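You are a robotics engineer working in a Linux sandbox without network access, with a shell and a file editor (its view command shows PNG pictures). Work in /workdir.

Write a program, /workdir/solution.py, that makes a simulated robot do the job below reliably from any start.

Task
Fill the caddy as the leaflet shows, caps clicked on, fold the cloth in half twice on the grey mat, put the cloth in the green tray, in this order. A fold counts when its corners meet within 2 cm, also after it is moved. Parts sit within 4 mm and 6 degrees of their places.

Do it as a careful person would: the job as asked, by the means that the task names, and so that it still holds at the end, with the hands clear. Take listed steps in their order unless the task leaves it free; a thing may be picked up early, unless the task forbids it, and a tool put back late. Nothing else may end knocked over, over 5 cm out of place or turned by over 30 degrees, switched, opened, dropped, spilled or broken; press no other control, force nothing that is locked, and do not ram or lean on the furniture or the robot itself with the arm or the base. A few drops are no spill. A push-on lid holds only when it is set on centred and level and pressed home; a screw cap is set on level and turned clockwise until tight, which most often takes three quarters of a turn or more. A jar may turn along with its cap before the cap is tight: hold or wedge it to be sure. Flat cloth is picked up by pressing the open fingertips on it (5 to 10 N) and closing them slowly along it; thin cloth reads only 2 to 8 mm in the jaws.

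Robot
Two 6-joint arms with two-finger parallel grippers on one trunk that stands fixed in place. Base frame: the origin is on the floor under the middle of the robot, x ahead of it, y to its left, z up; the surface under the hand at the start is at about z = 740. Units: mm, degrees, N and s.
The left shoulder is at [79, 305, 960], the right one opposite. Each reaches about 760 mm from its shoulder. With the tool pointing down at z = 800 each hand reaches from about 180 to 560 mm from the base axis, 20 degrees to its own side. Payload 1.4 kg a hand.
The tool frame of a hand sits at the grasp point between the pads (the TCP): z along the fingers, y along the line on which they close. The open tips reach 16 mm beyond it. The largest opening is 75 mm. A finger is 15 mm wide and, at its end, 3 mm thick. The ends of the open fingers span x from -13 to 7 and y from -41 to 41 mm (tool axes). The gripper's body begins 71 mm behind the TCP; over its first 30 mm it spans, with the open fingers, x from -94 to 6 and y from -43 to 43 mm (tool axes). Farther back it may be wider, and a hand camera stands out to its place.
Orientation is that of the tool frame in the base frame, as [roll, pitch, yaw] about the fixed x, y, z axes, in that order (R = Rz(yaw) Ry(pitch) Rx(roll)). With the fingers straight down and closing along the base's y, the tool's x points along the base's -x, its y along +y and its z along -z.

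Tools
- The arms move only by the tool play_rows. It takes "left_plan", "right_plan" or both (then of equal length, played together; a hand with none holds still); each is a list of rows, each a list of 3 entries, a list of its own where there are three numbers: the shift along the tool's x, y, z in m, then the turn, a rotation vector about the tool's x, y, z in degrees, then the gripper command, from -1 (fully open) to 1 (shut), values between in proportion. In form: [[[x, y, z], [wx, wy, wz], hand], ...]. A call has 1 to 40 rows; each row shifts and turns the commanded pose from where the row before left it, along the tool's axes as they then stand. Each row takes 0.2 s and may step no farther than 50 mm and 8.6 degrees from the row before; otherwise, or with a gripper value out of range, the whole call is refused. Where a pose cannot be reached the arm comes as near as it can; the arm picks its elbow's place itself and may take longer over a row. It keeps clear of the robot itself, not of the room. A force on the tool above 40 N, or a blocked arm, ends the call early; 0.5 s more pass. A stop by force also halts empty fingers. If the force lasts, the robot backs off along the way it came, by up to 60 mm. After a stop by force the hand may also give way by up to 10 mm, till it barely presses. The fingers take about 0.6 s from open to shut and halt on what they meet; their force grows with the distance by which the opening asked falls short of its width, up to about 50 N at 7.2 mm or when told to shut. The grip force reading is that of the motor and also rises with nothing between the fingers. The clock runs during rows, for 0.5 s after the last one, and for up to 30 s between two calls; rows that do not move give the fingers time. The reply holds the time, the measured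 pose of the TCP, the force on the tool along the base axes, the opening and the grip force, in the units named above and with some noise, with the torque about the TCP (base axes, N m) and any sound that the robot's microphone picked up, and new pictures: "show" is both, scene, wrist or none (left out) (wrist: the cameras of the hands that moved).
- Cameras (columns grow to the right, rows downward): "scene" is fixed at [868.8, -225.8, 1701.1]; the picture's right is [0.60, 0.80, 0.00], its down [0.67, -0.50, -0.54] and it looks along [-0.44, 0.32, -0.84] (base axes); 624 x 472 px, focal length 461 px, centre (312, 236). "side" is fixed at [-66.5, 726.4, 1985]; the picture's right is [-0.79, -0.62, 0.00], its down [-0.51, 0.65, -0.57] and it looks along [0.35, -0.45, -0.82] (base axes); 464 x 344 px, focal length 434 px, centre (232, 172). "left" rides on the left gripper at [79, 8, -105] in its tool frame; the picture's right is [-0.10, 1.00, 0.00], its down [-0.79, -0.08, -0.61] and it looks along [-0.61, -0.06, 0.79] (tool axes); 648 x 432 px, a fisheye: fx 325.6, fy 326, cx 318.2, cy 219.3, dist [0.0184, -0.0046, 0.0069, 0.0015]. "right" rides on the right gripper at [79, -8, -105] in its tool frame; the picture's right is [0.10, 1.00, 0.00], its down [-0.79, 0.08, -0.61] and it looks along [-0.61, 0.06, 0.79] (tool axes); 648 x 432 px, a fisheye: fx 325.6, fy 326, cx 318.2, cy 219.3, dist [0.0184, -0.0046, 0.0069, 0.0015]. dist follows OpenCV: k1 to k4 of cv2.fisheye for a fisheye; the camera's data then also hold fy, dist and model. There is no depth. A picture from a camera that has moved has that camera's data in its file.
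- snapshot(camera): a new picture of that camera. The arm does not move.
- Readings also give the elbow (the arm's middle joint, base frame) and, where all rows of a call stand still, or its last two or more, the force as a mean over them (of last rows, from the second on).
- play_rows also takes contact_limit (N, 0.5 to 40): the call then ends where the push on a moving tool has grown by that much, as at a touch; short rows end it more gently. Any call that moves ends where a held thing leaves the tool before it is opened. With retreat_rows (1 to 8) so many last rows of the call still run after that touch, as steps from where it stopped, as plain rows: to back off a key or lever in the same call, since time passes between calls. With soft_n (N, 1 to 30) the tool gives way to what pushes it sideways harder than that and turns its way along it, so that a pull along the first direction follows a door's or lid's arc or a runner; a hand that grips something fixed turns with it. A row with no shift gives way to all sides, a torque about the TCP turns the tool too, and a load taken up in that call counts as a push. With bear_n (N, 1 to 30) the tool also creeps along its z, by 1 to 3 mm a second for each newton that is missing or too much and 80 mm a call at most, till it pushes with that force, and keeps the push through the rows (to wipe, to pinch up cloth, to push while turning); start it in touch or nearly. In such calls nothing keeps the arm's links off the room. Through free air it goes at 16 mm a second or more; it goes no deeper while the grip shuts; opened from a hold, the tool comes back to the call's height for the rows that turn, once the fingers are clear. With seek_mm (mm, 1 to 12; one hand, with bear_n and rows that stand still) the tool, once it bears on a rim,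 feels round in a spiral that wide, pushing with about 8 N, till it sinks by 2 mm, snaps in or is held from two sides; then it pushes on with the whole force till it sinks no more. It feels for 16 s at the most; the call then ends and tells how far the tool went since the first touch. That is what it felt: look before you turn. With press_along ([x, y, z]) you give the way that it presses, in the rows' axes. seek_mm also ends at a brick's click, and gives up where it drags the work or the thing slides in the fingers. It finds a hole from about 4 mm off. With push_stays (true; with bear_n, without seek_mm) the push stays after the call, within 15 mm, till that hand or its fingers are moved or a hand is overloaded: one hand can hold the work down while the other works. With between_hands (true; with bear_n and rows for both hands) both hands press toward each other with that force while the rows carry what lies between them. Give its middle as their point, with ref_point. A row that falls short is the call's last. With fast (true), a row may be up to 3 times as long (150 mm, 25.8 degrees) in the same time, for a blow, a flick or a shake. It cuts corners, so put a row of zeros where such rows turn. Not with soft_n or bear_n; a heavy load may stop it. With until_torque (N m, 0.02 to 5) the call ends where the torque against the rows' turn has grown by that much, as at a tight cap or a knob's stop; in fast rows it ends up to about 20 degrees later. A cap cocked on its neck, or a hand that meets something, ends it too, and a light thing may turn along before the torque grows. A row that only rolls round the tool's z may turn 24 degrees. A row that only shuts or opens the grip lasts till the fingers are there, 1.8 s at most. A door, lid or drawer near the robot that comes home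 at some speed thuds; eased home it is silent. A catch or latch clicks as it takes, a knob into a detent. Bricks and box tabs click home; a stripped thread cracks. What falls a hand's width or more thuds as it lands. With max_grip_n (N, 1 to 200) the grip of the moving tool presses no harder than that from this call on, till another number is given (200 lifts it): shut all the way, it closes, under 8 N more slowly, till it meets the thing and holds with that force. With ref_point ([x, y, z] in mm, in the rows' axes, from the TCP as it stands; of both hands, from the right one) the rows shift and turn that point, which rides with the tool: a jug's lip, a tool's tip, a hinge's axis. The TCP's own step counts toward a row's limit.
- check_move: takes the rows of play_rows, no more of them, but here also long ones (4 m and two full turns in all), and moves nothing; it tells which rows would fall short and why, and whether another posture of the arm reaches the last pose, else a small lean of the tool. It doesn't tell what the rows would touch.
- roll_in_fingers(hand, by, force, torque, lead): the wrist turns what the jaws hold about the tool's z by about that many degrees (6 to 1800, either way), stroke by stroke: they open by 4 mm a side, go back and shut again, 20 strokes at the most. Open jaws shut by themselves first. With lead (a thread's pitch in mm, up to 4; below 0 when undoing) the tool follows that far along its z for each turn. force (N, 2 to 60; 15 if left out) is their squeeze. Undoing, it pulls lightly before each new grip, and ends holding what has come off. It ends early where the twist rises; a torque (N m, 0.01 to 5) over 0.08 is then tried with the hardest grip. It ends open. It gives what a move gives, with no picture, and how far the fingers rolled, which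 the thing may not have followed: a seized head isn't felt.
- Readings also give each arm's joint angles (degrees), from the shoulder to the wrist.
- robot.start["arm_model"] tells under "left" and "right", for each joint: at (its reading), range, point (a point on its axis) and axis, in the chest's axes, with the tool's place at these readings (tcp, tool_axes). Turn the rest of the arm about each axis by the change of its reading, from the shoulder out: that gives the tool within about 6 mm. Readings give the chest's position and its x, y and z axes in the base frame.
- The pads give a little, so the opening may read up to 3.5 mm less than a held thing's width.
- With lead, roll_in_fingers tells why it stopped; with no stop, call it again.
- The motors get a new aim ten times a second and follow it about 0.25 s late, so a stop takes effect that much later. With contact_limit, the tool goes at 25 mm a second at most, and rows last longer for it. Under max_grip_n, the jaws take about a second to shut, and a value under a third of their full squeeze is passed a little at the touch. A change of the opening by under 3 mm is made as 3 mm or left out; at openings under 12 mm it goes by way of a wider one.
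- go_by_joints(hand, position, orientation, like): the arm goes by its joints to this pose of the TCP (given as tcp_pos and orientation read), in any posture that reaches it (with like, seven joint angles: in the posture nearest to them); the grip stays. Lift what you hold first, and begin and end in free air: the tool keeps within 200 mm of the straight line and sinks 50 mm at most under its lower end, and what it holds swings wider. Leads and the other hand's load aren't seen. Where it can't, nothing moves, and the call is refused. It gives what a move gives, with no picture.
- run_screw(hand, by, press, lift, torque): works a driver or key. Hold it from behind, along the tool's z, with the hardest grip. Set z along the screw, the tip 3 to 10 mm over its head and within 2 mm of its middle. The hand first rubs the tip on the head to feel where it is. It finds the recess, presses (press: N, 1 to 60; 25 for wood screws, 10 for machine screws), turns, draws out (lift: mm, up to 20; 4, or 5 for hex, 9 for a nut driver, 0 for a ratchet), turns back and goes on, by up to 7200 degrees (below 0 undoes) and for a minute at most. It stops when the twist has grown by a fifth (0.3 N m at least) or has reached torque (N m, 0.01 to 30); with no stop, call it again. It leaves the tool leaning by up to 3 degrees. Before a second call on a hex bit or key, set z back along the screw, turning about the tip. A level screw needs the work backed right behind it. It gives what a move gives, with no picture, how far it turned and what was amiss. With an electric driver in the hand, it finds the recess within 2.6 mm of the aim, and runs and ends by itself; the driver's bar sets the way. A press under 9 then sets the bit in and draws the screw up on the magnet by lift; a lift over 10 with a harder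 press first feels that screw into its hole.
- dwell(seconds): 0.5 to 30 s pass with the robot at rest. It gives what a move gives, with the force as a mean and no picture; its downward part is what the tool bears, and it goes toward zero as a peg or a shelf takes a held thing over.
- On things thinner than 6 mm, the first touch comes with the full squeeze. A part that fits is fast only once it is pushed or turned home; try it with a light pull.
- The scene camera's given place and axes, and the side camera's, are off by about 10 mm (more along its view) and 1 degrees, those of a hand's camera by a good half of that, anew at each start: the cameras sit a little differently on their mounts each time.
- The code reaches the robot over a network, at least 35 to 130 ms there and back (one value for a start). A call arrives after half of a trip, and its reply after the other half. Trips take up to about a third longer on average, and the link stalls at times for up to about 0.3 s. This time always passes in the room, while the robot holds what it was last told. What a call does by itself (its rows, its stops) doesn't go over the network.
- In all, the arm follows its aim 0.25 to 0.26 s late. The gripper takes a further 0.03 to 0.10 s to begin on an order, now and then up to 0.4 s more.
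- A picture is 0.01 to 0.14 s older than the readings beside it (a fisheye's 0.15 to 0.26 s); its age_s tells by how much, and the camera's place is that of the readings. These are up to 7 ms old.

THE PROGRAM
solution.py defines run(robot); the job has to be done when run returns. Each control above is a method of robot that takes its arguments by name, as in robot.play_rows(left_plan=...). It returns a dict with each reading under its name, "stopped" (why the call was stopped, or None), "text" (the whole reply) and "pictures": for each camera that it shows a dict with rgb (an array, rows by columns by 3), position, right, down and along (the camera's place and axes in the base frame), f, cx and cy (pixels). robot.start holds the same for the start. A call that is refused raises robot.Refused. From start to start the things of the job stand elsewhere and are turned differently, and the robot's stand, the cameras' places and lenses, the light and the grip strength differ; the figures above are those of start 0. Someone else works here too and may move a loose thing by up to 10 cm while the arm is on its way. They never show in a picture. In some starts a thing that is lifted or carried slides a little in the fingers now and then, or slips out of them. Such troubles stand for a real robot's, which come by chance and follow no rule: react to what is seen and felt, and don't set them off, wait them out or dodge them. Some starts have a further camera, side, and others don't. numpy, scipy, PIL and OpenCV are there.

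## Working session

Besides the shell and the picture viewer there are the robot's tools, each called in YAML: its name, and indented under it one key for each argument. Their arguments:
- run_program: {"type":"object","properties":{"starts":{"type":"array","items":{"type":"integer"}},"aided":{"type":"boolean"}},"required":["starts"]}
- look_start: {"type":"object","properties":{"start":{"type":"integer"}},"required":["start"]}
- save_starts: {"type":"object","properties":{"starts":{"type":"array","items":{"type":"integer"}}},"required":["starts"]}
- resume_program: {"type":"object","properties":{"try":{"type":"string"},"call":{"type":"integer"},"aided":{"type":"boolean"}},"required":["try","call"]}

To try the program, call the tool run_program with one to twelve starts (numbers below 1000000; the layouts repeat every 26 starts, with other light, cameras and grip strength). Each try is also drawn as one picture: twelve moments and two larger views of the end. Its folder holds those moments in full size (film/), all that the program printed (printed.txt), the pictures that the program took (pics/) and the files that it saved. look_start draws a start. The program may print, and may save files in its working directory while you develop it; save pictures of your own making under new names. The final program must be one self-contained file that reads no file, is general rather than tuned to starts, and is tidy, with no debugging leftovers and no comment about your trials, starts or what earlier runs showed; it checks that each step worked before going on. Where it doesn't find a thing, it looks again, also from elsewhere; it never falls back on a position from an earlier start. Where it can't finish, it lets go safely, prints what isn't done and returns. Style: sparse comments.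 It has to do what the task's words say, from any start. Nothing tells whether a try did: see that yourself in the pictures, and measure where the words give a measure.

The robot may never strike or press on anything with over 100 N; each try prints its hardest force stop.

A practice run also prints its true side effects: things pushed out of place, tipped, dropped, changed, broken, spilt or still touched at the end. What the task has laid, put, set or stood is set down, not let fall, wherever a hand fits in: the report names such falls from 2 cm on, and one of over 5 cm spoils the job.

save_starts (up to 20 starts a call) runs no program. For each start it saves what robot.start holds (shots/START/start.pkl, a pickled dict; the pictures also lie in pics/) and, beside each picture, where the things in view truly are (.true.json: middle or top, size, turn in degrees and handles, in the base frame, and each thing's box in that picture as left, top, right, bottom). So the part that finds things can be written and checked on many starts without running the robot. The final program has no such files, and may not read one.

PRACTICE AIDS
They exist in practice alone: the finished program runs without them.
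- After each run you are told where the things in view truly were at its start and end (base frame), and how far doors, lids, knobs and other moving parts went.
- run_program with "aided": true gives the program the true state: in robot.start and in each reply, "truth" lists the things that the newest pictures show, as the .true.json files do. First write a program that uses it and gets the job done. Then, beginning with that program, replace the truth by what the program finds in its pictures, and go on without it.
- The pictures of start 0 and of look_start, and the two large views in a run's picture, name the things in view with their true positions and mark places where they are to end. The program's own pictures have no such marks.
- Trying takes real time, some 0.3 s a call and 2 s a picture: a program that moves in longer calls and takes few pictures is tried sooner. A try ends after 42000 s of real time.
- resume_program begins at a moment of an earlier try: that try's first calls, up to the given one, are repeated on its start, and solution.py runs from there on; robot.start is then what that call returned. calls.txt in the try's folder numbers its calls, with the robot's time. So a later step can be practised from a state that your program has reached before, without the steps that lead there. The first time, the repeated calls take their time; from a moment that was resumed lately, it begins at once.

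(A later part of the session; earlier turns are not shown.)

View /workdir/tmp/a.png

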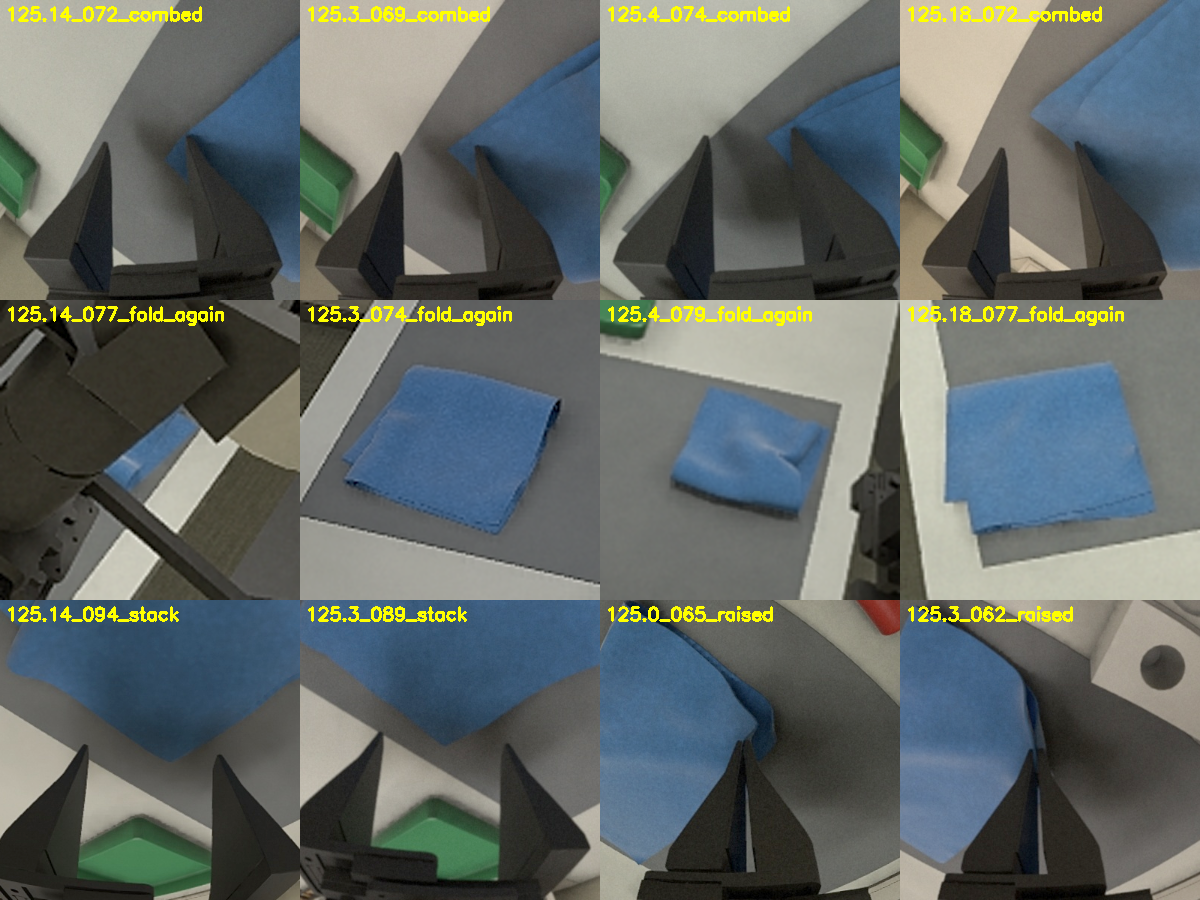

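```bash
cd /workdir && for f in runs/1{17,18,19,20,21,22,23,24}_start*/out.txt; do grep -a -B1 "^lifted" $f | sed 's/  */ /g; s/ c3 [^|]*|//; s/pinch right//' | tr '\n' ' ' | sed "s/^/${f:5:11} /; s/$/\n/"; done | cut -c1-170; ./cv.sh 4 '125_start0/v_*lifted*' '125_start3/v_098*lifted*' '125_start14/v_104*lifted*'
```

```text
sed: -e expression #1, char 17: unknown option to 's'
sed: -e expression #1, char 17: unknown option to 's'
sed: -e expression #1, char 17: unknown option to 's'
sed: -e expression #1, char 17: unknown option to 's'
sed: -e expression #1, char 17: unknown option to 's'
sed: -e expression #1, char 17: unknown option to 's'
sed: -e expression #1, char 17: unknown option to 's'
sed: -e expression #1, char 17: unknown option to 's'
sed: -e expression #1, char 17: unknown option to 's'
sed: -e expression #1, char 17: unknown option to 's'
```

View /workdir/tmp/a.png

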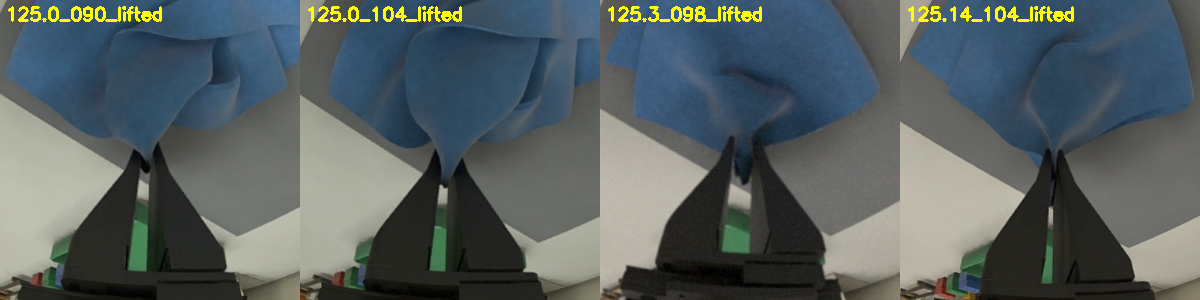

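```bash
cd /workdir && ./cv.sh 4 '125_start0/s_*again*' '125_start0/v_070*' '125_start12/v_0[23]*end-left*' '125_start12/v_0[56]*far-left*' '125_start12/s_*once*'; grep -a "^end\|pinch" runs/125_start12/out.txt | sed 's/  */ /g' | cut -c1-120 | head -12
```

```text
end left 14 c3 136, 158, 1| -307, -26, 0| -305, -44, 0| 305 287 top 16 33.5 74.9 err -1.1,0.5
 pinch left tilt 10 z 0.2 1.3 -> 1.5 inner slid -0.7 opening 0.0
end right 24 c3 134, 161, 1| -299, -32, 0| -305, -44, 0| 302 290 top 17 0.0 37.8 err -0.5,0.1
 pinch right tilt 2 z -1.2 -0.5 -> -0.7 inner slid 3.7 opening 2.7
end left 36 c3 134, 161, 1| -299, -32, 0| -285, -17, 0| 278 290 top 17 37.8 2.7 err -3.4,2.6
 pinch left tilt 16 z -0.1 1.0 -> 1.1 inner slid -1.8 opening 0.0
end left 47 c3 133, 162, 1| -284, -33, 0| -285, -17, 0| 275 291 top 17 46.4 2.7 err -13.1,-1.4
 pinch left tilt 12 z 0.3 1.1 -> 1.3 inner slid -4.4 opening 1.2
end left 84 c3 -98, 187, 1| 28, 3, 4| -39, 23, -1| 280 309 top 29 41.0 44.1 err 48.5,3.2
 pinch left tilt 7 z 0.2 2.0 -> 1.8 inner slid -1.3 opening 0.0
```

View /workdir/tmp/a.png

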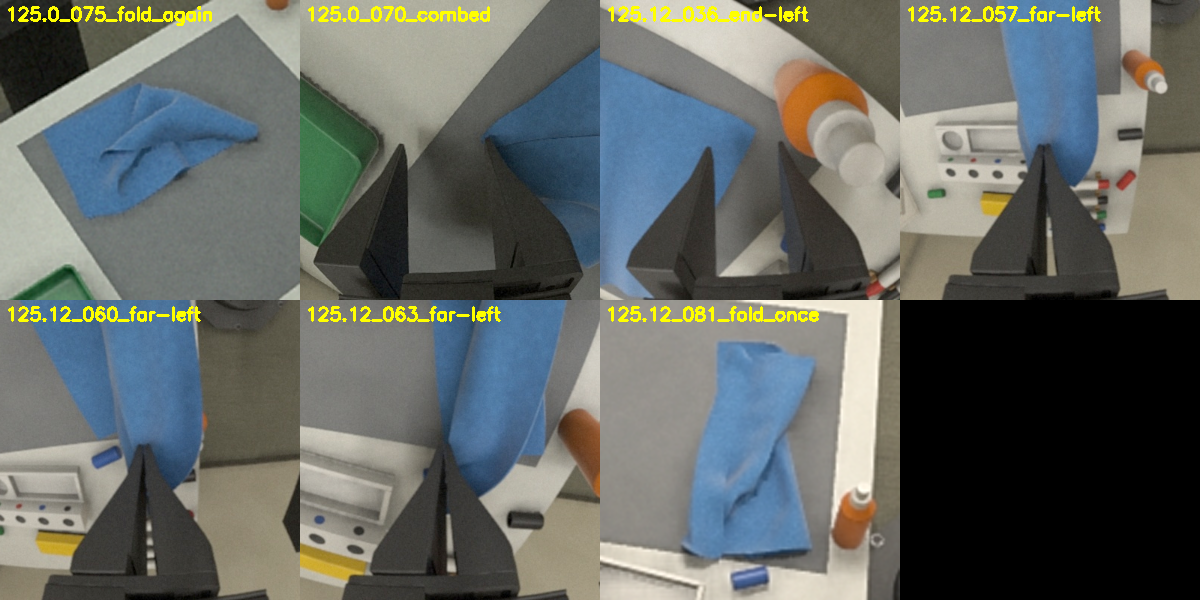

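```bash
cd /workdir && grep -n "def hand_balls" -A14 src/*.py | cut -d- -f3-; python3 - <<'E'
import glob,numpy as np
G={'__name__':'x'};exec(open('solution.py').read(),G);globals().update({k:v for k,v in G.items() if k[0]!='_'})
for S,d in ((4,(-107,-9)),(18,(-156,10))):
    b=Folder.__new__(Folder);b.__dict__.update(undump(glob.glob(f'runs/125_start{S}/ck_*again*')[0]))
    b.tray.pose=b.tray.pose.shifted(np.r_[d,0]);c,e=b.stack;out=unit(sum(e));arm=b.right
    print(S,c,b.tray.pose.p,bearing(out))
    for skip in ((),[b.tray]):
        try:
            t=b.posture(arm,level(c-19*out),np.cross(UP,out),-1,[0],pitch=8,width=OPEN,also=[40*UP],twists=(0,-8,8,-16,16),skip=skip);q=arm.joints(t);B=arm.balls(q,OPEN)
            g=[gap(b.tray.solids(),B[k:k+1]) for k in range(len(B))];k=np.argmin(g);print(q,slant(t),g[k],t.inv().carry(B[k:k+1,:3]),B[k,3])
        except Stuck as e: print(e)
import camlib
T=camlib.truth(4);print({k:(v.get('centre') or v.get('top'),v.get('size')) for k,v in T.items() if (v.get('centre') or v.get('top'))[1]<-200})
E
```

```text
src/b_shapes.py:100:def hand_balls(side, opening):
    fingers = np.concatenate([finger_points(opening, sign, 9) for sign in (-1, 1)])
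    body = [[x, y, -86, 17] for x in (-80, -56, -32, -8) for y in (-30, 0, 30)]
    camera = [[*(MOUNT[side][0] - [x, 0, 0]), r] for x, r in ((0, 18), (25, 10), (45, 10), (65, 10))]
    return np.r_[np.c_[fingers, np.zeros(len(fingers))], body, camera, [[-44, 0, -125, 44]]]


def carry_balls(pose, balls):
    centres = pose.carry(balls[:, :3])
    return np.concatenate([centres, np.broadcast_to(balls[:, 3:], centres.shape[:-1] + (1,))], -1)
4 [ 462.4 -117.7  742. ] [ 572.7 -276.7  738.6] -50.006374700963754
[25.9 48.2 87.1 43.5 -9.4 75.4] 8.999999999999984 30.0 [[  7.  -37.5  16. ]] 0.0
[25.9 48.2 87.1 43.5 -9.4 75.4] 8.999999999999984 30.0 [[  7.  -37.5  16. ]] 0.0
18 [ 485.5 -140.   742. ] [ 572.4 -326.1  739.9] -54.300822671859365
[19.9 55.3 72.4 46.  -7.7 72.2] 8.999999999999984 30.0 [[  7.  -37.5  16. ]] 0.0
[19.9 55.3 72.4 46.  -7.7 72.2] 8.999999999999984 30.0 [[  7.  -37.5  16. ]] 0.0
{'tray': ([662.0, -274.0, 744.0], [197.0, 197.0])}
```

```bash
cd /workdir && python3 - <<'E'
from ed import *
M='src/m_cloth.py';P='src/l_pinch.py'
block(P,"    def bear(self","    def pat(",'')
block(M,"    def holding(self","    def pick(",'''    def holding(self, arm, spot, way, pitch=0., also=(), twist=40):
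        """The pose that brings the held cloth to a spot."""
        return self.posture(arm, spot, way, arm.facing, range(-60, 61, 3), pitch, 10, also, range(-twist, twist + 1, 10), apart=False)

''')
sub(P,"leans=LEANS, lean=0., pitch=0.","leans=LEANS, pitch=0.")
sub(P,"(leaned - lean) ** 2","leaned ** 2")
block(M,"    def unroll(self","    def take_corners(",'''    def unroll(self, hinges, depth, layers):
        """Sets the held pleats down, each at a spot and facing a way; the front finger lets go, and the rear one combs and presses them flat."""
        low, wide, comb = 5 + 2 * layers, depth + 8, depth - K('comb', 12)
        tools = {arm: self.holding(arm, spot + low * UP, way, also=[(comb + wide / 2) * way], twist=20) for arm, (spot, way) in hinges.items()}

        def poses(*vias):
            return {arm: [tools[arm].shifted(on * way + up * UP + np.copysign(wide / 2, tools[arm].R[:, 1] @ way) * tools[arm].R[:, 1]) for on, up in vias]
                    for arm, (_, way) in hinges.items()}

        self.carry({arm: [tool] for arm, tool in tools.items()}, free=False)
        for arm, tool in tools.items():
            self.settle(arm, (tool * Pose(TIP)).p, TIP, 1.5, 2)
        self.tell('laid%.0f' % slant(tool))  # dev
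        self.carry(poses((0, 0)), 6, wide)
        self.carry(poses((comb, 1)), 6)
        self.tell('combed', None, self.look(arm))  # dev
        self.carry(poses((comb, 1 - low)), 4, free=False)
        self.play({arm: np.linspace(arm.order, self.bearing_on(arm, -3 * UP, TIP), 4)[1:] for arm in hinges})
        self.carry(poses((comb, 12), (comb, 38)), 12, free=False)

''')
sub(M,"K('short', 0)","K('short', 4)")
sub(M,"goal = goal * flat(-20, 0, 0)\n","goal = goal * flat(-5, 6, 0, 5)\n")
sub(M,"""            self.rise(arm, 25)
            view""","""            self.carry({arm: [down.shifted(22 * UP + 5 * way), self.holding(arm, level(arm.grasp + 42 * way, MAT + 38), way)]}, 12)
            view""")
sub(M,"self.left_behind(view, corner, across - ahead)","self.left_behind(view, corner + 25 * way, way)")
sub(M,"            self.glide(arm, down.shifted(2 * UP), 8, False)\n","            self.carry({arm: [down.shifted(22 * UP + 5 * way), down.shifted(2 * UP)]}, 8, free=False)\n")
sub(M,"(35, 40, 46)","(35, 46, 48)")
sub(M,"(-242, 22, 28, 45), ","")
sub(M,"K('hx', 5)","K('hx', -1)");sub(M,"K('hy', 8)","K('hy', 2)")
sub(M,"""        self.park(self.left)
        home =""","        home =")
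sub(M,"        arm.facing = -1\n","        self.park(self.left)\n        arm.facing = -1\n")
sub(M,"        for _ in range(3):\n            inward","        for _ in range(3):\n            self.park(self.left)\n            inward")
block(M,"        grip = lambda: self.posture(arm, level(corner","        else:\n            raise Stuck('the four",'''        grip = lambda spot: self.posture(arm, level(spot), np.cross(UP, out), -1, [0], 8, OPEN, [40 * UP], (0, -8, 8, -16, 16))
        for _ in range(3):
            self.hover(arm, grip(corner - 20 * out), OPEN)
            view = self.look(arm)
            outmost = cloth_corner([view], corner, *edges, MAT + 4)
            self.tell('stack', None, view); log('    union', outmost if outmost is None else (outmost - corner).round()[:2])  # dev
            outmost = corner if outmost is None else outmost
            held = self.straddle(arm, grip(outmost - np.clip((outmost - corner) @ out + K('deepest', 19), 21, 29) * out))
            down = arm.tool()
            self.carry({arm: [down.shifted(20 * UP), down.shifted(38 * UP - 10 * out + 30 * np.cross(UP, out))]})
            view = self.look(arm)
            self.tell('lifted', None, view)  # dev
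            if held and not self.left_behind(view, corner + 4 * out, -out):
                break
            self.carry({arm: [down.shifted(20 * UP), down.shifted(3 * UP)]})
            self.carry({arm: [arm.tool()] * 4}, 5, 45)
            self.rise(arm)
            self.pat(arm, corner - 20 * out + 5 * UP)
''')
sub(M,"self.trailing(start, out, [(60, 125), (100, 210), (120, 250)])","self.trailing(level(self.tip(arm)), out, [(30, 125), (90, 210), (110, 250)])")
sub('dev/cgo.py',"        if not b.things: b.furnish()\n","        if not b.things:\n            b.furnish()\n            if b.bottle.pose.p[1] < b.mat.p[1] + 275: b.find(b.caddy); b.place(b.bottle); b.park(b.left); b.park(b.right); log('CLEARED')\n")
sub('cs.sh',"$d/out.txt |","$d/out.txt | sed -n '/site\\|STUCK\\|^end\\|drape/,$p' |")
E
./var.sh none "[dict()]" dbg cdbg cgo; bash reach.sh | grep -a "STUCK\|Err\|gain  [45]"
```

```text
3  [-20 7] leftfold_ STUCK the cloth is out of reach ['holding', 'posture', 'posture'] ('left', array([448., 143., 749]), 50, -1)
18  [-20 22] left  27 gain  57 tray  24 drape way 39  28 tray  24
22  [0 7] right  27 gain  42 drape way -46  45
25  [-20 22] leftfold_ STUCK the cloth is out of reach ['holding', 'posture', 'posture'] ('left', array([445., 109., 749]), 50, -1)
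```

```bash
cd /workdir && python3 - <<'E'
from ed import *
M='src/m_cloth.py';P='src/l_pinch.py'
sub(M,", also=(), twist=40):",", also=()):");sub(M,"range(-twist, twist + 1, 10)","range(-40, 41, 10)");sub(M,", twist=20)",")")
sub(P,".6 * twisted ** 2",".5 * twisted ** 2 + (twisted / 6.5) ** 4")
sub(M,"tilt(self.left, left, 45, -1)","tilt(self.left, left + 20 * heading(60), 45, -1)")
sub(M,"twists=range(-40, 41, 20)))","twists=(-15, 0, 15)))")
E
./var.sh none "[dict()]" dbg cdbg cgo; bash reach.sh | sed 's/tray.*//; s/drape.*//' | tr '\n' ';' | sed 's/  */ /g'
```

```text
0 [-20 7] left 27 gain 27 ;1 [-20 7] right 39 gain 27 ;2 [ 0 22] left 27 gain 33 ;3 [ 0 -8] left 27 gain 39 ;4 [0 7] left 27 gain 30 ;5 [0 7] right 27 gain 23 ;6 [ 0 22] left 27 gain 27 ;7 [-20 22] left 27 gain 39 ;8 [0 7] left 27 gain 30 ;9 [ 0 22] left 27 gain 33 ;10 [0 7] left 27 gain 36 ;11 [0 7] left 27 gain 36 ;12 [-20 7] left 27 gain 27 ;13 [0 7] left 27 gain 30 ;14 [-20 22] left 27 gain 39 ;15 [-20 22] left 27 gain 39 ;16 [20 -8] right 27 gain 23 ;17 [-20 7] left 27 gain 42 ;18 [-20 22] left 27 gain 57 ;19 [ 0 22] left 27 gain 33 ;20 [20 22] left 27 gain 36 ;21 [-20 22] left 27 gain 39 ;22 [-20 -8] right 27 gain 39 ;23 [-20 -8] right 27 gain 28 ;24 [20 -8] right 27 gain 23 ;25 [-20 -8] left 27 gain 45 ;
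```

run_program:
  starts: [0,3,4,12,14,23]
  aided: true

```text
start 0: the program ran to its end; ended at 364 s after 196 calls; force stops 0; side effects: wb cloth is still touched; picture: runs/126_start0/film.png
truly, at the start (base frame, mm): marker caddy middle [598.0, 318.0, 764.0], turned 62.0 degrees; black marker middle [373.0, 447.0, 755.0], turned -90.0 degrees; blue marker middle [373.0, 535.0, 755.0], turned -90.0 degrees; red marker middle [373.0, 405.0, 755.0], turned -90.0 degrees; green marker middle [373.0, 491.0, 755.0], turned -90.0 degrees; board eraser middle [590.0, 507.0, 755.0], turned 161.0 degrees; board spray bottle middle [312.0, 299.0, 798.0], turned 27.0 degrees; black marker cap middle [473.0, 379.0, 750.0], turned 96.0 degrees; blue marker cap middle [448.0, 322.0, 750.0], turned 25.0 degrees; red marker cap middle [458.0, 271.0, 750.0], turned -10.0 degrees; green marker cap middle [359.0, 366.0, 750.0], turned -173.0 degrees; cloth middle [445.0, 37.0, 744.0], its own corners [[273.0, 169.0, 741.0], [312.0, -134.0, 743.0], [617.0, -90.0, 743.0], [580.0, 196.0, 743.0]], 99% lying open; grey mat top [484.0, 45.0, 742.0], turned -90.0 degrees; tray top [589.0, -276.0, 744.0], turned -92.0 degrees
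truly, at the end (base frame, mm): marker caddy middle [598.0, 318.0, 764.0], turned 62.0 degrees; black marker middle [373.0, 447.0, 755.0], turned -90.0 degrees; blue marker middle [373.0, 535.0, 755.0], turned -90.0 degrees; red marker middle [373.0, 405.0, 755.0], turned -90.0 degrees; green marker middle [373.0, 491.0, 755.0], turned -90.0 degrees; board eraser middle [590.0, 507.0, 755.0], turned 161.0 degrees; board spray bottle middle [644.0, 364.0, 805.0], turned -66.0 degrees; black marker cap middle [473.0, 379.0, 750.0], turned 96.0 degrees; blue marker cap middle [448.0, 322.0, 750.0], turned 25.0 degrees; red marker cap middle [458.0, 271.0, 750.0], turned -10.0 degrees; green marker cap middle [359.0, 366.0, 750.0], turned -173.0 degrees; cloth middle [422.0, -66.0, 756.0], its own corners [[476.0, -148.0, 745.0], [445.0, -146.0, 742.0], [459.0, -136.0, 743.0], [486.0, -115.0, 761.0]], 22% lying open; grey mat top [484.0, 45.0, 742.0], turned -90.0 degrees; tray top [589.0, -276.0, 744.0], turned -92.0 degrees; green tray middle [589.0, -276.0, 755.0], turned -92.0 degrees; blue charging module middle [559.0, -440.0, 762.0], turned -87.0 degrees
calls 196 real 657

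start 3: the program ran to its end; ended at 281 s after 129 calls; force stops 0; side effects: none; picture: runs/126_start3/film.png
truly, at the start (base frame, mm): marker caddy middle [557.0, 248.0, 763.0], turned -171.0 degrees; black marker middle [373.0, 397.0, 755.0], turned -90.0 degrees; blue marker middle [373.0, 485.0, 755.0], turned -90.0 degrees; red marker middle [373.0, 355.0, 755.0], turned -90.0 degrees; green marker middle [373.0, 441.0, 755.0], turned -90.0 degrees; board eraser middle [669.0, 444.0, 755.0], turned 115.0 degrees; board spray bottle middle [512.0, 400.0, 798.0], turned -144.0 degrees; black marker cap middle [531.0, 483.0, 750.0], turned 92.0 degrees; blue marker cap middle [363.0, 272.0, 750.0], turned -70.0 degrees; red marker cap middle [464.0, 522.0, 750.0], turned -166.0 degrees; green marker cap middle [273.0, 469.0, 750.0], turned 80.0 degrees; cloth middle [473.0, -29.0, 744.0], its own corners [[293.0, 92.0, 743.0], [351.0, -208.0, 743.0], [652.0, -145.0, 743.0], [598.0, 139.0, 743.0]], 99% lying open; grey mat top [484.0, -5.0, 742.0], turned -90.0 degrees; tray top [680.0, -327.0, 744.0], turned -90.0 degrees
truly, at the end (base frame, mm): marker caddy middle [557.0, 248.0, 763.0], turned -171.0 degrees; black marker middle [373.0, 397.0, 755.0], turned -90.0 degrees; blue marker middle [373.0, 485.0, 755.0], turned -90.0 degrees; red marker middle [373.0, 355.0, 755.0], turned -90.0 degrees; green marker middle [373.0, 441.0, 755.0], turned -90.0 degrees; board eraser middle [669.0, 444.0, 755.0], turned 115.0 degrees; board spray bottle middle [512.0, 400.0, 798.0], turned -144.0 degrees; black marker cap middle [531.0, 483.0, 750.0], turned 92.0 degrees; blue marker cap middle [363.0, 272.0, 750.0], turned -70.0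 degrees; red marker cap middle [464.0, 522.0, 750.0], turned -166.0 degrees; green marker cap middle [273.0, 469.0, 750.0], turned 80.0 degrees; cloth middle [662.0, -308.0, 759.0], its own corners [[736.0, -400.0, 752.0], [743.0, -403.0, 753.0], [745.0, -402.0, 746.0], [619.0, -167.0, 757.0]], 30% lying open; grey mat top [484.0, -5.0, 742.0], turned -90.0 degrees; tray top [674.0, -328.0, 744.0], turned -91.0 degrees
calls 129 real 522

start 4: the program ran to its end; ended at 466 s after 213 calls; force stops 0; side effects: none; picture: runs/126_start4/film.png
truly, at the start (base frame, mm): marker caddy middle [601.0, 348.0, 763.0], turned 131.0 degrees; black marker middle [373.0, 447.0, 755.0], turned -90.0 degrees; blue marker middle [373.0, 535.0, 755.0], turned -90.0 degrees; red marker middle [373.0, 405.0, 755.0], turned -90.0 degrees; green marker middle [373.0, 491.0, 755.0], turned -90.0 degrees; board eraser middle [580.0, 525.0, 755.0], turned 60.0 degrees; board spray bottle middle [388.0, 284.0, 798.0], turned -156.0 degrees; black marker cap middle [320.0, 331.0, 750.0], turned -85.0 degrees; blue marker cap middle [431.0, 357.0, 750.0], turned -128.0 degrees; red marker cap middle [476.0, 251.0, 751.0], turned 85.0 degrees; green marker cap middle [487.0, 554.0, 750.0], turned 136.0 degrees; cloth middle [511.0, 55.0, 744.0], its own corners [[341.0, 189.0, 743.0], [376.0, -115.0, 743.0], [681.0, -74.0, 743.0], [648.0, 213.0, 743.0]], 99% lying open; grey mat top [484.0, 45.0, 742.0], turned -90.0 degrees; tray top [662.0, -274.0, 744.0], turned -88.0 degrees
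truly, at the end (base frame, mm): marker caddy middle [601.0, 348.0, 763.0], turned 131.0 degrees; black marker middle [373.0, 447.0, 755.0], turned -90.0 degrees; blue marker middle [373.0, 535.0, 755.0], turned -90.0 degrees; red marker middle [373.0, 405.0, 755.0], turned -90.0 degrees; green marker middle [373.0, 491.0, 755.0], turned -90.0 degrees; board eraser middle [580.0, 525.0, 755.0], turned 60.0 degrees; board spray bottle middle [575.0, 406.0, 804.0], turned -99.0 degrees; black marker cap middle [320.0, 331.0, 750.0], turned -85.0 degrees; blue marker cap middle [431.0, 357.0, 750.0], turned -128.0 degrees; red marker cap middle [476.0, 251.0, 751.0], turned 85.0 degrees; green marker cap middle [487.0, 554.0, 750.0], turned 136.0 degrees; cloth middle [674.0, -286.0, 762.0], its own corners [[747.0, -216.0, 745.0], [744.0, -219.0, 745.0], [747.0, -235.0, 745.0], [729.0, -213.0, 749.0]], 19% lying open; grey mat top [484.0, 45.0, 742.0], turned -90.0 degrees; tray top [656.0, -279.0, 744.0], turned -91.0 degrees
calls 213 real 740

start 12: the program ran to its end; ended at 324 s after 162 calls; force stops 0; side effects: wb cloth is still touched; picture: runs/126_start12/film.png
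truly, at the start (base frame, mm): marker caddy middle [571.0, 362.0, 763.0], turned -6.0 degrees; black marker middle [423.0, 497.0, 755.0], turned -90.0 degrees; blue marker middle [423.0, 585.0, 755.0], turned -90.0 degrees; red marker middle [423.0, 455.0, 755.0], turned -90.0 degrees; green marker middle [423.0, 541.0, 755.0], turned -90.0 degrees; board eraser middle [563.0, 501.0, 755.0], turned -7.0 degrees; board spray bottle middle [325.0, 233.0, 798.0], turned 72.0 degrees; black marker cap middle [327.0, 352.0, 750.0], turned 163.0 degrees; blue marker cap middle [429.0, 307.0, 750.0], turned -158.0 degrees; red marker cap middle [325.0, 452.0, 750.0], turned -124.0 degrees; green marker cap middle [723.0, 469.0, 750.0], turned -174.0 degrees; cloth middle [534.0, 95.0, 744.0], its own corners [[363.0, 227.0, 743.0], [400.0, -76.0, 743.0], [705.0, -32.0, 743.0], [670.0, 253.0, 743.0]], 99% lying open; grey mat top [534.0, 95.0, 742.0], turned -90.0 degrees; tray top [695.0, -223.0, 744.0], turned -107.0 degrees
truly, at the end (base frame, mm): marker caddy middle [571.0, 362.0, 763.0], turned -6.0 degrees; black marker middle [423.0, 497.0, 755.0], turned -90.0 degrees; blue marker middle [423.0, 585.0, 755.0], turned -90.0 degrees; red marker middle [423.0, 455.0, 755.0], turned -90.0 degrees; green marker middle [423.0, 541.0, 755.0], turned -90.0 degrees; board eraser middle [563.0, 501.0, 755.0], turned -7.0 degrees; board spray bottle middle [628.0, 335.0, 804.0], turned 20.0 degrees; black marker cap middle [327.0, 352.0, 750.0], turned 163.0 degrees; blue marker cap middle [429.0, 307.0, 750.0], turned -158.0 degrees; red marker cap middle [325.0, 452.0, 750.0], turned -124.0 degrees; green marker cap middle [723.0, 469.0, 750.0], turned -174.0 degrees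; cloth middle [460.0, 6.0, 753.0], its own corners [[524.0, -64.0, 771.0], [522.0, -64.0, 778.0], [520.0, -61.0, 765.0], [515.0, -56.0, 782.0]], 24% lying open; grey mat top [534.0, 95.0, 742.0], turned -90.0 degrees; tray top [588.0, -228.0, 744.0], turned -106.0 degrees; green tray middle [588.0, -228.0, 755.0], turned -106.0 degrees; blue charging module middle [609.0, -390.0, 762.0], turned -87.0 degrees
calls 162 real 495

start 14: the program ran to its end; ended at 336 s after 160 calls; force stops 0; side effects: none; picture: runs/126_start14/film.png
truly, at the start (base frame, mm): marker caddy middle [522.0, 297.0, 763.0], turned -86.0 degrees; black marker middle [373.0, 347.0, 755.0], turned -90.0 degrees; blue marker middle [373.0, 435.0, 755.0], turned -90.0 degrees; red marker middle [373.0, 305.0, 755.0], turned -90.0 degrees; green marker middle [373.0, 391.0, 755.0], turned -90.0 degrees; board eraser middle [652.0, 215.0, 755.0], turned -85.0 degrees; board spray bottle middle [535.0, 440.0, 798.0], turned 80.0 degrees; black marker cap middle [367.0, 246.0, 750.0], turned -37.0 degrees; blue marker cap middle [290.0, 194.0, 750.0], turned 41.0 degrees; red marker cap middle [377.0, 160.0, 750.0], turned 153.0 degrees; green marker cap middle [428.0, 218.0, 750.0], turned -153.0 degrees; cloth middle [520.0, -78.0, 744.0], its own corners [[362.0, 70.0, 743.0], [370.0, -235.0, 743.0], [678.0, -221.0, 743.0], [671.0, 67.0, 743.0]], 99% lying open; grey mat top [484.0, -55.0, 742.0], turned -90.0 degrees; tray top [715.0, -398.0, 744.0], turned -92.0 degrees
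truly, at the end (base frame, mm): marker caddy middle [522.0, 297.0, 763.0], turned -86.0 degrees; black marker middle [373.0, 347.0, 755.0], turned -90.0 degrees; blue marker middle [373.0, 435.0, 755.0], turned -90.0 degrees; red marker middle [373.0, 305.0, 755.0], turned -90.0 degrees; green marker middle [373.0, 391.0, 755.0], turned -90.0 degrees; board eraser middle [652.0, 215.0, 755.0], turned -85.0 degrees; board spray bottle middle [535.0, 440.0, 798.0], turned 80.0 degrees; black marker cap middle [367.0, 246.0, 750.0], turned -37.0 degrees; blue marker cap middle [290.0, 194.0, 750.0], turned 41.0 degrees; red marker cap middle [377.0, 160.0, 750.0], turned 153.0 degrees; green marker cap middle [428.0, 218.0, 750.0], turned -153.0 degrees; cloth middle [415.0, -108.0, 754.0], its own corners [[454.0, -192.0, 743.0], [444.0, -187.0, 749.0], [427.0, -184.0, 743.0], [460.0, -177.0, 743.0]], 21% lying open; grey mat top [484.0, -55.0, 742.0], turned -90.0 degrees; tray top [602.0, -381.0, 744.0], turned -91.0 degrees; green tray middle [602.0, -381.0, 755.0], turned -91.0 degrees; blue charging module middle [559.0, -540.0, 762.0], turned -87.0 degrees
calls 160 real 647

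start 23: the program ran to its end; ended at 306 s after 148 calls; force stops 0; side effects: none; picture: runs/126_start23/film.png
truly, at the start (base frame, mm): marker caddy middle [540.0, 184.0, 763.0], turned -91.0 degrees; black marker middle [373.0, 297.0, 755.0], turned -90.0 degrees; blue marker middle [373.0, 385.0, 755.0], turned -90.0 degrees; red marker middle [373.0, 255.0, 755.0], turned -90.0 degrees; green marker middle [373.0, 341.0, 755.0], turned -90.0 degrees; board eraser middle [633.0, 368.0, 755.0], turned -149.0 degrees; board spray bottle middle [518.0, 320.0, 798.0], turned -155.0 degrees; black marker cap middle [306.0, 106.0, 750.0], turned 169.0 degrees; blue marker cap middle [408.0, 153.0, 750.0], turned 133.0 degrees; red marker cap middle [688.0, 108.0, 750.0], turned 177.0 degrees; green marker cap middle [425.0, 99.0, 750.0], turned -174.0 degrees; cloth middle [439.0, -120.0, 744.0], its own corners [[269.0, 13.0, 741.0], [304.0, -290.0, 743.0], [609.0, -248.0, 743.0], [576.0, 38.0, 743.0]], 99% lying open; grey mat top [484.0, -105.0, 742.0], turned -90.0 degrees; tray top [595.0, -416.0, 744.0], turned -98.0 degrees
truly, at the end (base frame, mm): marker caddy middle [540.0, 184.0, 763.0], turned -91.0 degrees; black marker middle [373.0, 297.0, 755.0], turned -90.0 degrees; blue marker middle [373.0, 385.0, 755.0], turned -90.0 degrees; red marker middle [373.0, 255.0, 755.0], turned -90.0 degrees; green marker middle [373.0, 341.0, 755.0], turned -90.0 degrees; board eraser middle [633.0, 368.0, 755.0], turned -149.0 degrees; board spray bottle middle [518.0, 320.0, 798.0], turned -155.0 degrees; black marker cap middle [306.0, 106.0, 750.0], turned 169.0 degrees; blue marker cap middle [408.0, 153.0, 750.0], turned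 133.0 degrees; red marker cap middle [688.0, 108.0, 750.0], turned 177.0 degrees; green marker cap middle [425.0, 99.0, 750.0], turned -174.0 degrees; cloth middle [567.0, -365.0, 757.0], its own corners [[604.0, -226.0, 756.0], [657.0, -503.0, 748.0], [652.0, -510.0, 745.0], [606.0, -226.0, 743.0]], 41% lying open; grey mat top [484.0, -105.0, 742.0], turned -90.0 degrees; tray top [595.0, -416.0, 744.0], turned -98.0 degrees
calls 148 real 592
```

```bash
cd /workdir && cat > cz.sh <<'E'
#!/bin/bash
# cz.sh RUN : very compact cloth log
python3 - $1 <<'PY'
import sys,glob,re
for d in sorted(glob.glob(f'runs/{sys.argv[1]}_start*')):
    L=open(d+'/out.txt',errors='ignore').read().split('\n');out='== '+d[5:];on=False;at=''
    for l in L:
        l=re.sub(r' +',' ',l.replace('np.float64','')).strip();l=re.sub(r'\.(?=[ \]])','',l);l=re.sub(r'([\[,|]) ',r'\1',l);w=l.split(' ')[0]
        if w=='VARIANT' and '{}' not in l: out+=' '+l[8:]
        on=on or w in('site','STUCK','end','drape','restored','tray')
        if not on or re.match(r'check|restored|File|Trace|refit|JUMP|opened|stack|far|over|combed|STOW|down|freed|[~^]|$',l) or re.match(r'[a-z_., ]+(\(| = )',l): continue
        if w=='at': at=l[2:];continue
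        if w=='end': out+=' e('+(l.split('err ')[1] if 'err' in l else '?')+')';continue
        if w=='pinch': m=re.match(r'pinch (.)\w+ tilt (\S+) z (\S+) (\S+) -> (\S+) inner slid (\S+) opening (\S+)',l);out+=' %s%s z%s,%s,%s s%s o%s'%m.groups();continue
        l=re.sub(r' c3 [^|]*\|',' ',l);l=re.sub(r' (\S+) (\S+)$',lambda m:''.join(' o'+v for v in m.groups() if float(v)<15),l) if ' top ' in l else l
        if w.startswith('laid'): out+=at+' '+w+(' '+l.split(' ')[-1]);at='';continue
        out+=('\n' if w in('FOLD_ONCE','FOLD_AGAIN','lifted','patted','STUCK') else ' ')+l.replace('SPREAD ','S')
    print(out)
PY
E
./cz.sh 126
```

```text
== 126_start0 site [0 -8] left e(0.4,-2.3) l7 z-1.2,1.2,1.2 s4.6 o1.9 e(-2.9,-1.6) r2 z1.1,1.9,1.6 s3.1 o2.5 insets [25 -19] [25 26] span 272 [0 137] [0 -170] laid0 o2.5
FOLD_ONCE 98 -1,-6,2|-7,6,10|296 308 top 17 e(2.1,-0.4) l8 z-0.5,2.3,1.8 s-0.0 o2.3 raised 112 -3,1,10|-7,6,10|259 265 top 52 o2.3 blue 0.00 21 inset -25 25 laid18 o2.3
FOLD_AGAIN 124 7,-2,3|0,-3,2|-10,8,6|S20 xy 20 top 36 drape way 44 tilt 31 union [11 -4] r9 z0.5,-0.6,0.8 s-51.0 o4.2
lifted 140 12,-8,3|5,-6,5|-9,10,21|S33 xy 28 top 76 o4.2 blue 0.87 21 union [-1 -18] r9 z0.0,-1.0,-1.1 s-31.4 o4.8
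lifted 162 12,-10,17|-1,0,0|-1,2,29|S29 xy 18 top 90 o4.6 blue 1.00 21 union [-4 -21] r9 z0.0,-1.1,-1.3 s-30.2 o4.6
lifted 185 14,-14,10|-1,0,-1|6,-4,6|S23 xy 21 top 80 o4.4 blue 1.00 21
STUCK the four corners could not be picked up
== 126_start12 site [0 7] left e(-0.6,-0.7) l2 z0.4,1.3,1.3 s4.6 o1.6 e(-0.9,0.4) r2 z-1.5,-0.5,-0.6 s1.9 o2.0 insets [23 -25] [24 25] span 272 [2 150] [-4 -158] laid7 o2.0
FOLD_ONCE 111 -4,-8,2|-6,3,9|296 307 top 13 e(1.0,0.4) l9 z0.3,2.8,2.7 s1.3 o2.0 raised 121 1,-2,-3|-6,3,9|255 263 top 44 o2.0 blue 0.00 21 inset -28 25 laid20 o2.0
FOLD_AGAIN 133 1,-1,5|1,-8,5|-3,2,7|S11 xy 11 top 18 tray tilt 11 [-0.4 -0.4 0.4] 5.5 drape way 28 tilt 28 union [3 -8] r11 z-0.9,-1.4,0.6 s-28.6 o11.7
STUCK a pose is out of reach
== 126_start14 site [0 22] left e(0.3,-1.2) l2 z-0.5,0.4,0.5 s3.7 o2.0 e(-0.8,-0.2) r3 z-0.2,0.5,0.3 s1.7 o2.5 insets [21 -22] [22 24] span 273 [3 178] [-9 -130] laid0 o2.4
FOLD_ONCE 55 -4,-8,2|-5,4,10|295 307 top 12 e(2.4,-0.5) l8 z-0.7,2.1,2.0 s-0.3 o2.8 raised 65 1,-1,2|-5,4,10|253 260 top 43 o2.6 blue 0.00 21 inset -26 24 laid27 o2.6
FOLD_AGAIN 77 2,4,6|0,-1,6|-8,8,10|S15 xy 12 top 21 tray tilt 9 [-1.4 0.2 -3.4] 5.4 drape way -46 tilt 33 union [3 -4] r9 z0.1,-1.1,-0.8 s-32.4 o3.7
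lifted 100 3,-3,5|4,0,6|-7,8,12|S16 xy 15 top 67 o3.7 blue 0.94 21 union [-2 -3] r9 z-0.1,-1.0,-0.9 s-32.7 o3.8
lifted 123 6,-7,4|3,-2,0|-4,6,7|S17 xy 16 top 76 o3.7 blue 1.00 21 union [-9 -5] r9 z0.0,-1.0,-1.0 s-31.5 o4.4
lifted 147 10,-12,5|3,-4,3|3,-2,2|S16 xy 16 top 76 o4.1 blue 1.00 21
STUCK the four corners could not be picked up
== 126_start23 site [-20 -8] right e(-1.0,-0.3) l1 z-0.6,0.4,0.4 s1.5 o0.0 e(-0.4,-0.4) r2 z0.7,1.1,0.7 s3.7 o2.4 e(-3.1,-0.7) l4 z-2.4,0.5,0.2 s-1.1 o3.4 insets [31 17] [20 -24] span 270 [-12 153] [-13 -156] laid0 o2.4
FOLD_ONCE 69 5,-36,11|-9,28,12|243 307 top 23 e(-4.0,2.9) r24 z-0.4,2.5,1.6 s-3.0 o1.2 raised 81 22,-11,-14|-8,29,12|204 249 top 43 o1.2 blue 0.00 21 inset -15 26 laid0 o1.2
FOLD_AGAIN 91 -64,119,13|2,20,11|150 32 top 36 drape way -53 tilt 36 union [5 1] r8 z-0.3,-0.5,-0.6 s-36.1 o2.4
lifted 106 -89,111,-29|-7,7,4|-25,29,12|S145 xy 142 top 65 o2.4 blue 0.71 21 union [2 4] r9 z0.2,-0.5,-0.5 s-32.8 o3.4
lifted 128 -90,111,-29|-1,3,-9|-23,24,16|S146 xy 143 top 64 o3.4 blue 0.00 21
patted 146 -2,-0,13|4,8,3|282 288 top 39 o0.0
== 126_start3 site [0 -8] left e(0.8,-2.4) l5 z-2.2,0.6,0.7 s2.6 o1.7 e(-0.3,-0.2) r4 z-1.2,1.0,0.4 s2.1 o1.7 insets [20 -24] [25 22] span 272 [4 147] [-14 -161] laid0 o1.7
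FOLD_ONCE 55 -5,-8,2|-9,3,10|297 307 top 12 e(1.3,-0.5) l8 z-0.1,2.5,2.1 s-0.5 o2.8 raised 66 0,-1,1|-8,4,10|255 262 top 40 o2.8 blue 0.00 21 inset -24 25 laid25 o2.8
FOLD_AGAIN 78 -3,7,11|-7,4,10|-13,14,14|S24 xy 19 top 31 tray tilt 0 [-0.6 -0.8 -4.5] 3.9 drape way -45 tilt 31 union [2 -1] r9 z0.9,-0.6,-0.5 s-30.5 o2.8
lifted 102 -5,6,16|-1,1,1|-16,15,22|S31 xy 22 top 63 o2.8 blue 0.22 21
patted 117 -9,2,7|-2,-2,9|-115,240,12|S267 xy 267 top 58 o0.0 tray tilt 0 [-0.2 -0.7 -2.2] 3.9
== 126_start4 site [0 7] left e(0.3,-0.0) l2 z-0.6,0.0,-0.2 s1.1 o1.5 e(-1.3,0.0) r2 z-0.4,0.5,0.7 s-0.4 o2.1 insets [19 -22] [24 24] span 274 [-1 160] [-14 -147] laid0 o2.1
FOLD_ONCE 107 -4,-9,2|-8,2,10|296 307 top 12 e(0.8,0.3) l10 z-1.2,1.8,0.9 s-1.7 o3.2 raised 118 2,-3,3|-5,5,10|253 263 top 43 o2.9 blue 0.00 21 inset -24 25 laid12 o2.9
FOLD_AGAIN 130 5,4,7|2,-1,7|-7,7,10|S14 xy 12 top 22 tray tilt 0 [-1.7 2.1 -0.3] 4.0 drape way 46 tilt 21 union [6 -5] r9 z0.9,-0.1,-0.7 s-35.0 o5.3
lifted 160 4,-2,-4|1,2,-12|-9,9,15|S30 xy 17 top 75 o5.3 blue 1.00 21 union [10 1] r9 z0.9,-0.4,-0.4 s-30.3 o4.6
lifted 184 8,-7,12|2,-2,4|-0,3,23|S23 xy 13 top 80 o4.6 blue 0.13 21
patted 200 18,1,0|15,3,0|20,19,4|S28 xy 28 top 56 o0.0 tray tilt 0 [-1.4 -0.7 -3.4] 4.0
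```

```bash
cd /workdir && ./cv.sh 4 '126_start14/v_100*lifted*' '126_start0/v_140*lifted*' '126_start3/v_*lifted*' '126_start4/v_160*lifted*' '126_start4/v_*freed*' '126_start4/v_*patted*' '126_start4/s_*stow*' '126_start4/s_*again*'; grep -a "^down\|^freed\|^combed" runs/126_start{4,3}/out.txt | sed 's/  */ /g; s/.*txt://; s/ c3 [^|]*|//'
```

```text
combed 99 -5, -9, 7| -7, 1, 7| 297 307 top 12 42.4 41.6 
combed 125 5, 4, 4| 3, -2, 4| -8, 8, 5| SPREAD 15 xy 15 top 22 42.2 41.6 
down 187 8, -4, 12| 2, -1, 3| -3, 8, 23| SPREAD 25 xy 16 top 57 75.0 4.4 
freed 190 15, 1, 3| 14, 4, 2| 17, 17, 15| SPREAD 28 xy 24 top 56 75.0 28.3 
combed 47 -4, -9, 7| -7, 1, 7| 298 307 top 12 42.0 41.2 
combed 73 -3, 7, 9| -6, 4, 9| -13, 13, 13| SPREAD 23 xy 18 top 31 43.1 41.2 
down 105 -9, 9, 11| -1, 1, 1| -111, 240, -1| SPREAD 264 xy 264 top 59 43.1 2.5 
freed 108 -7, 5, 13| -4, 0, 8| -114, 241, 3| SPREAD 266 xy 266 top 58 43.1 27.4 
```

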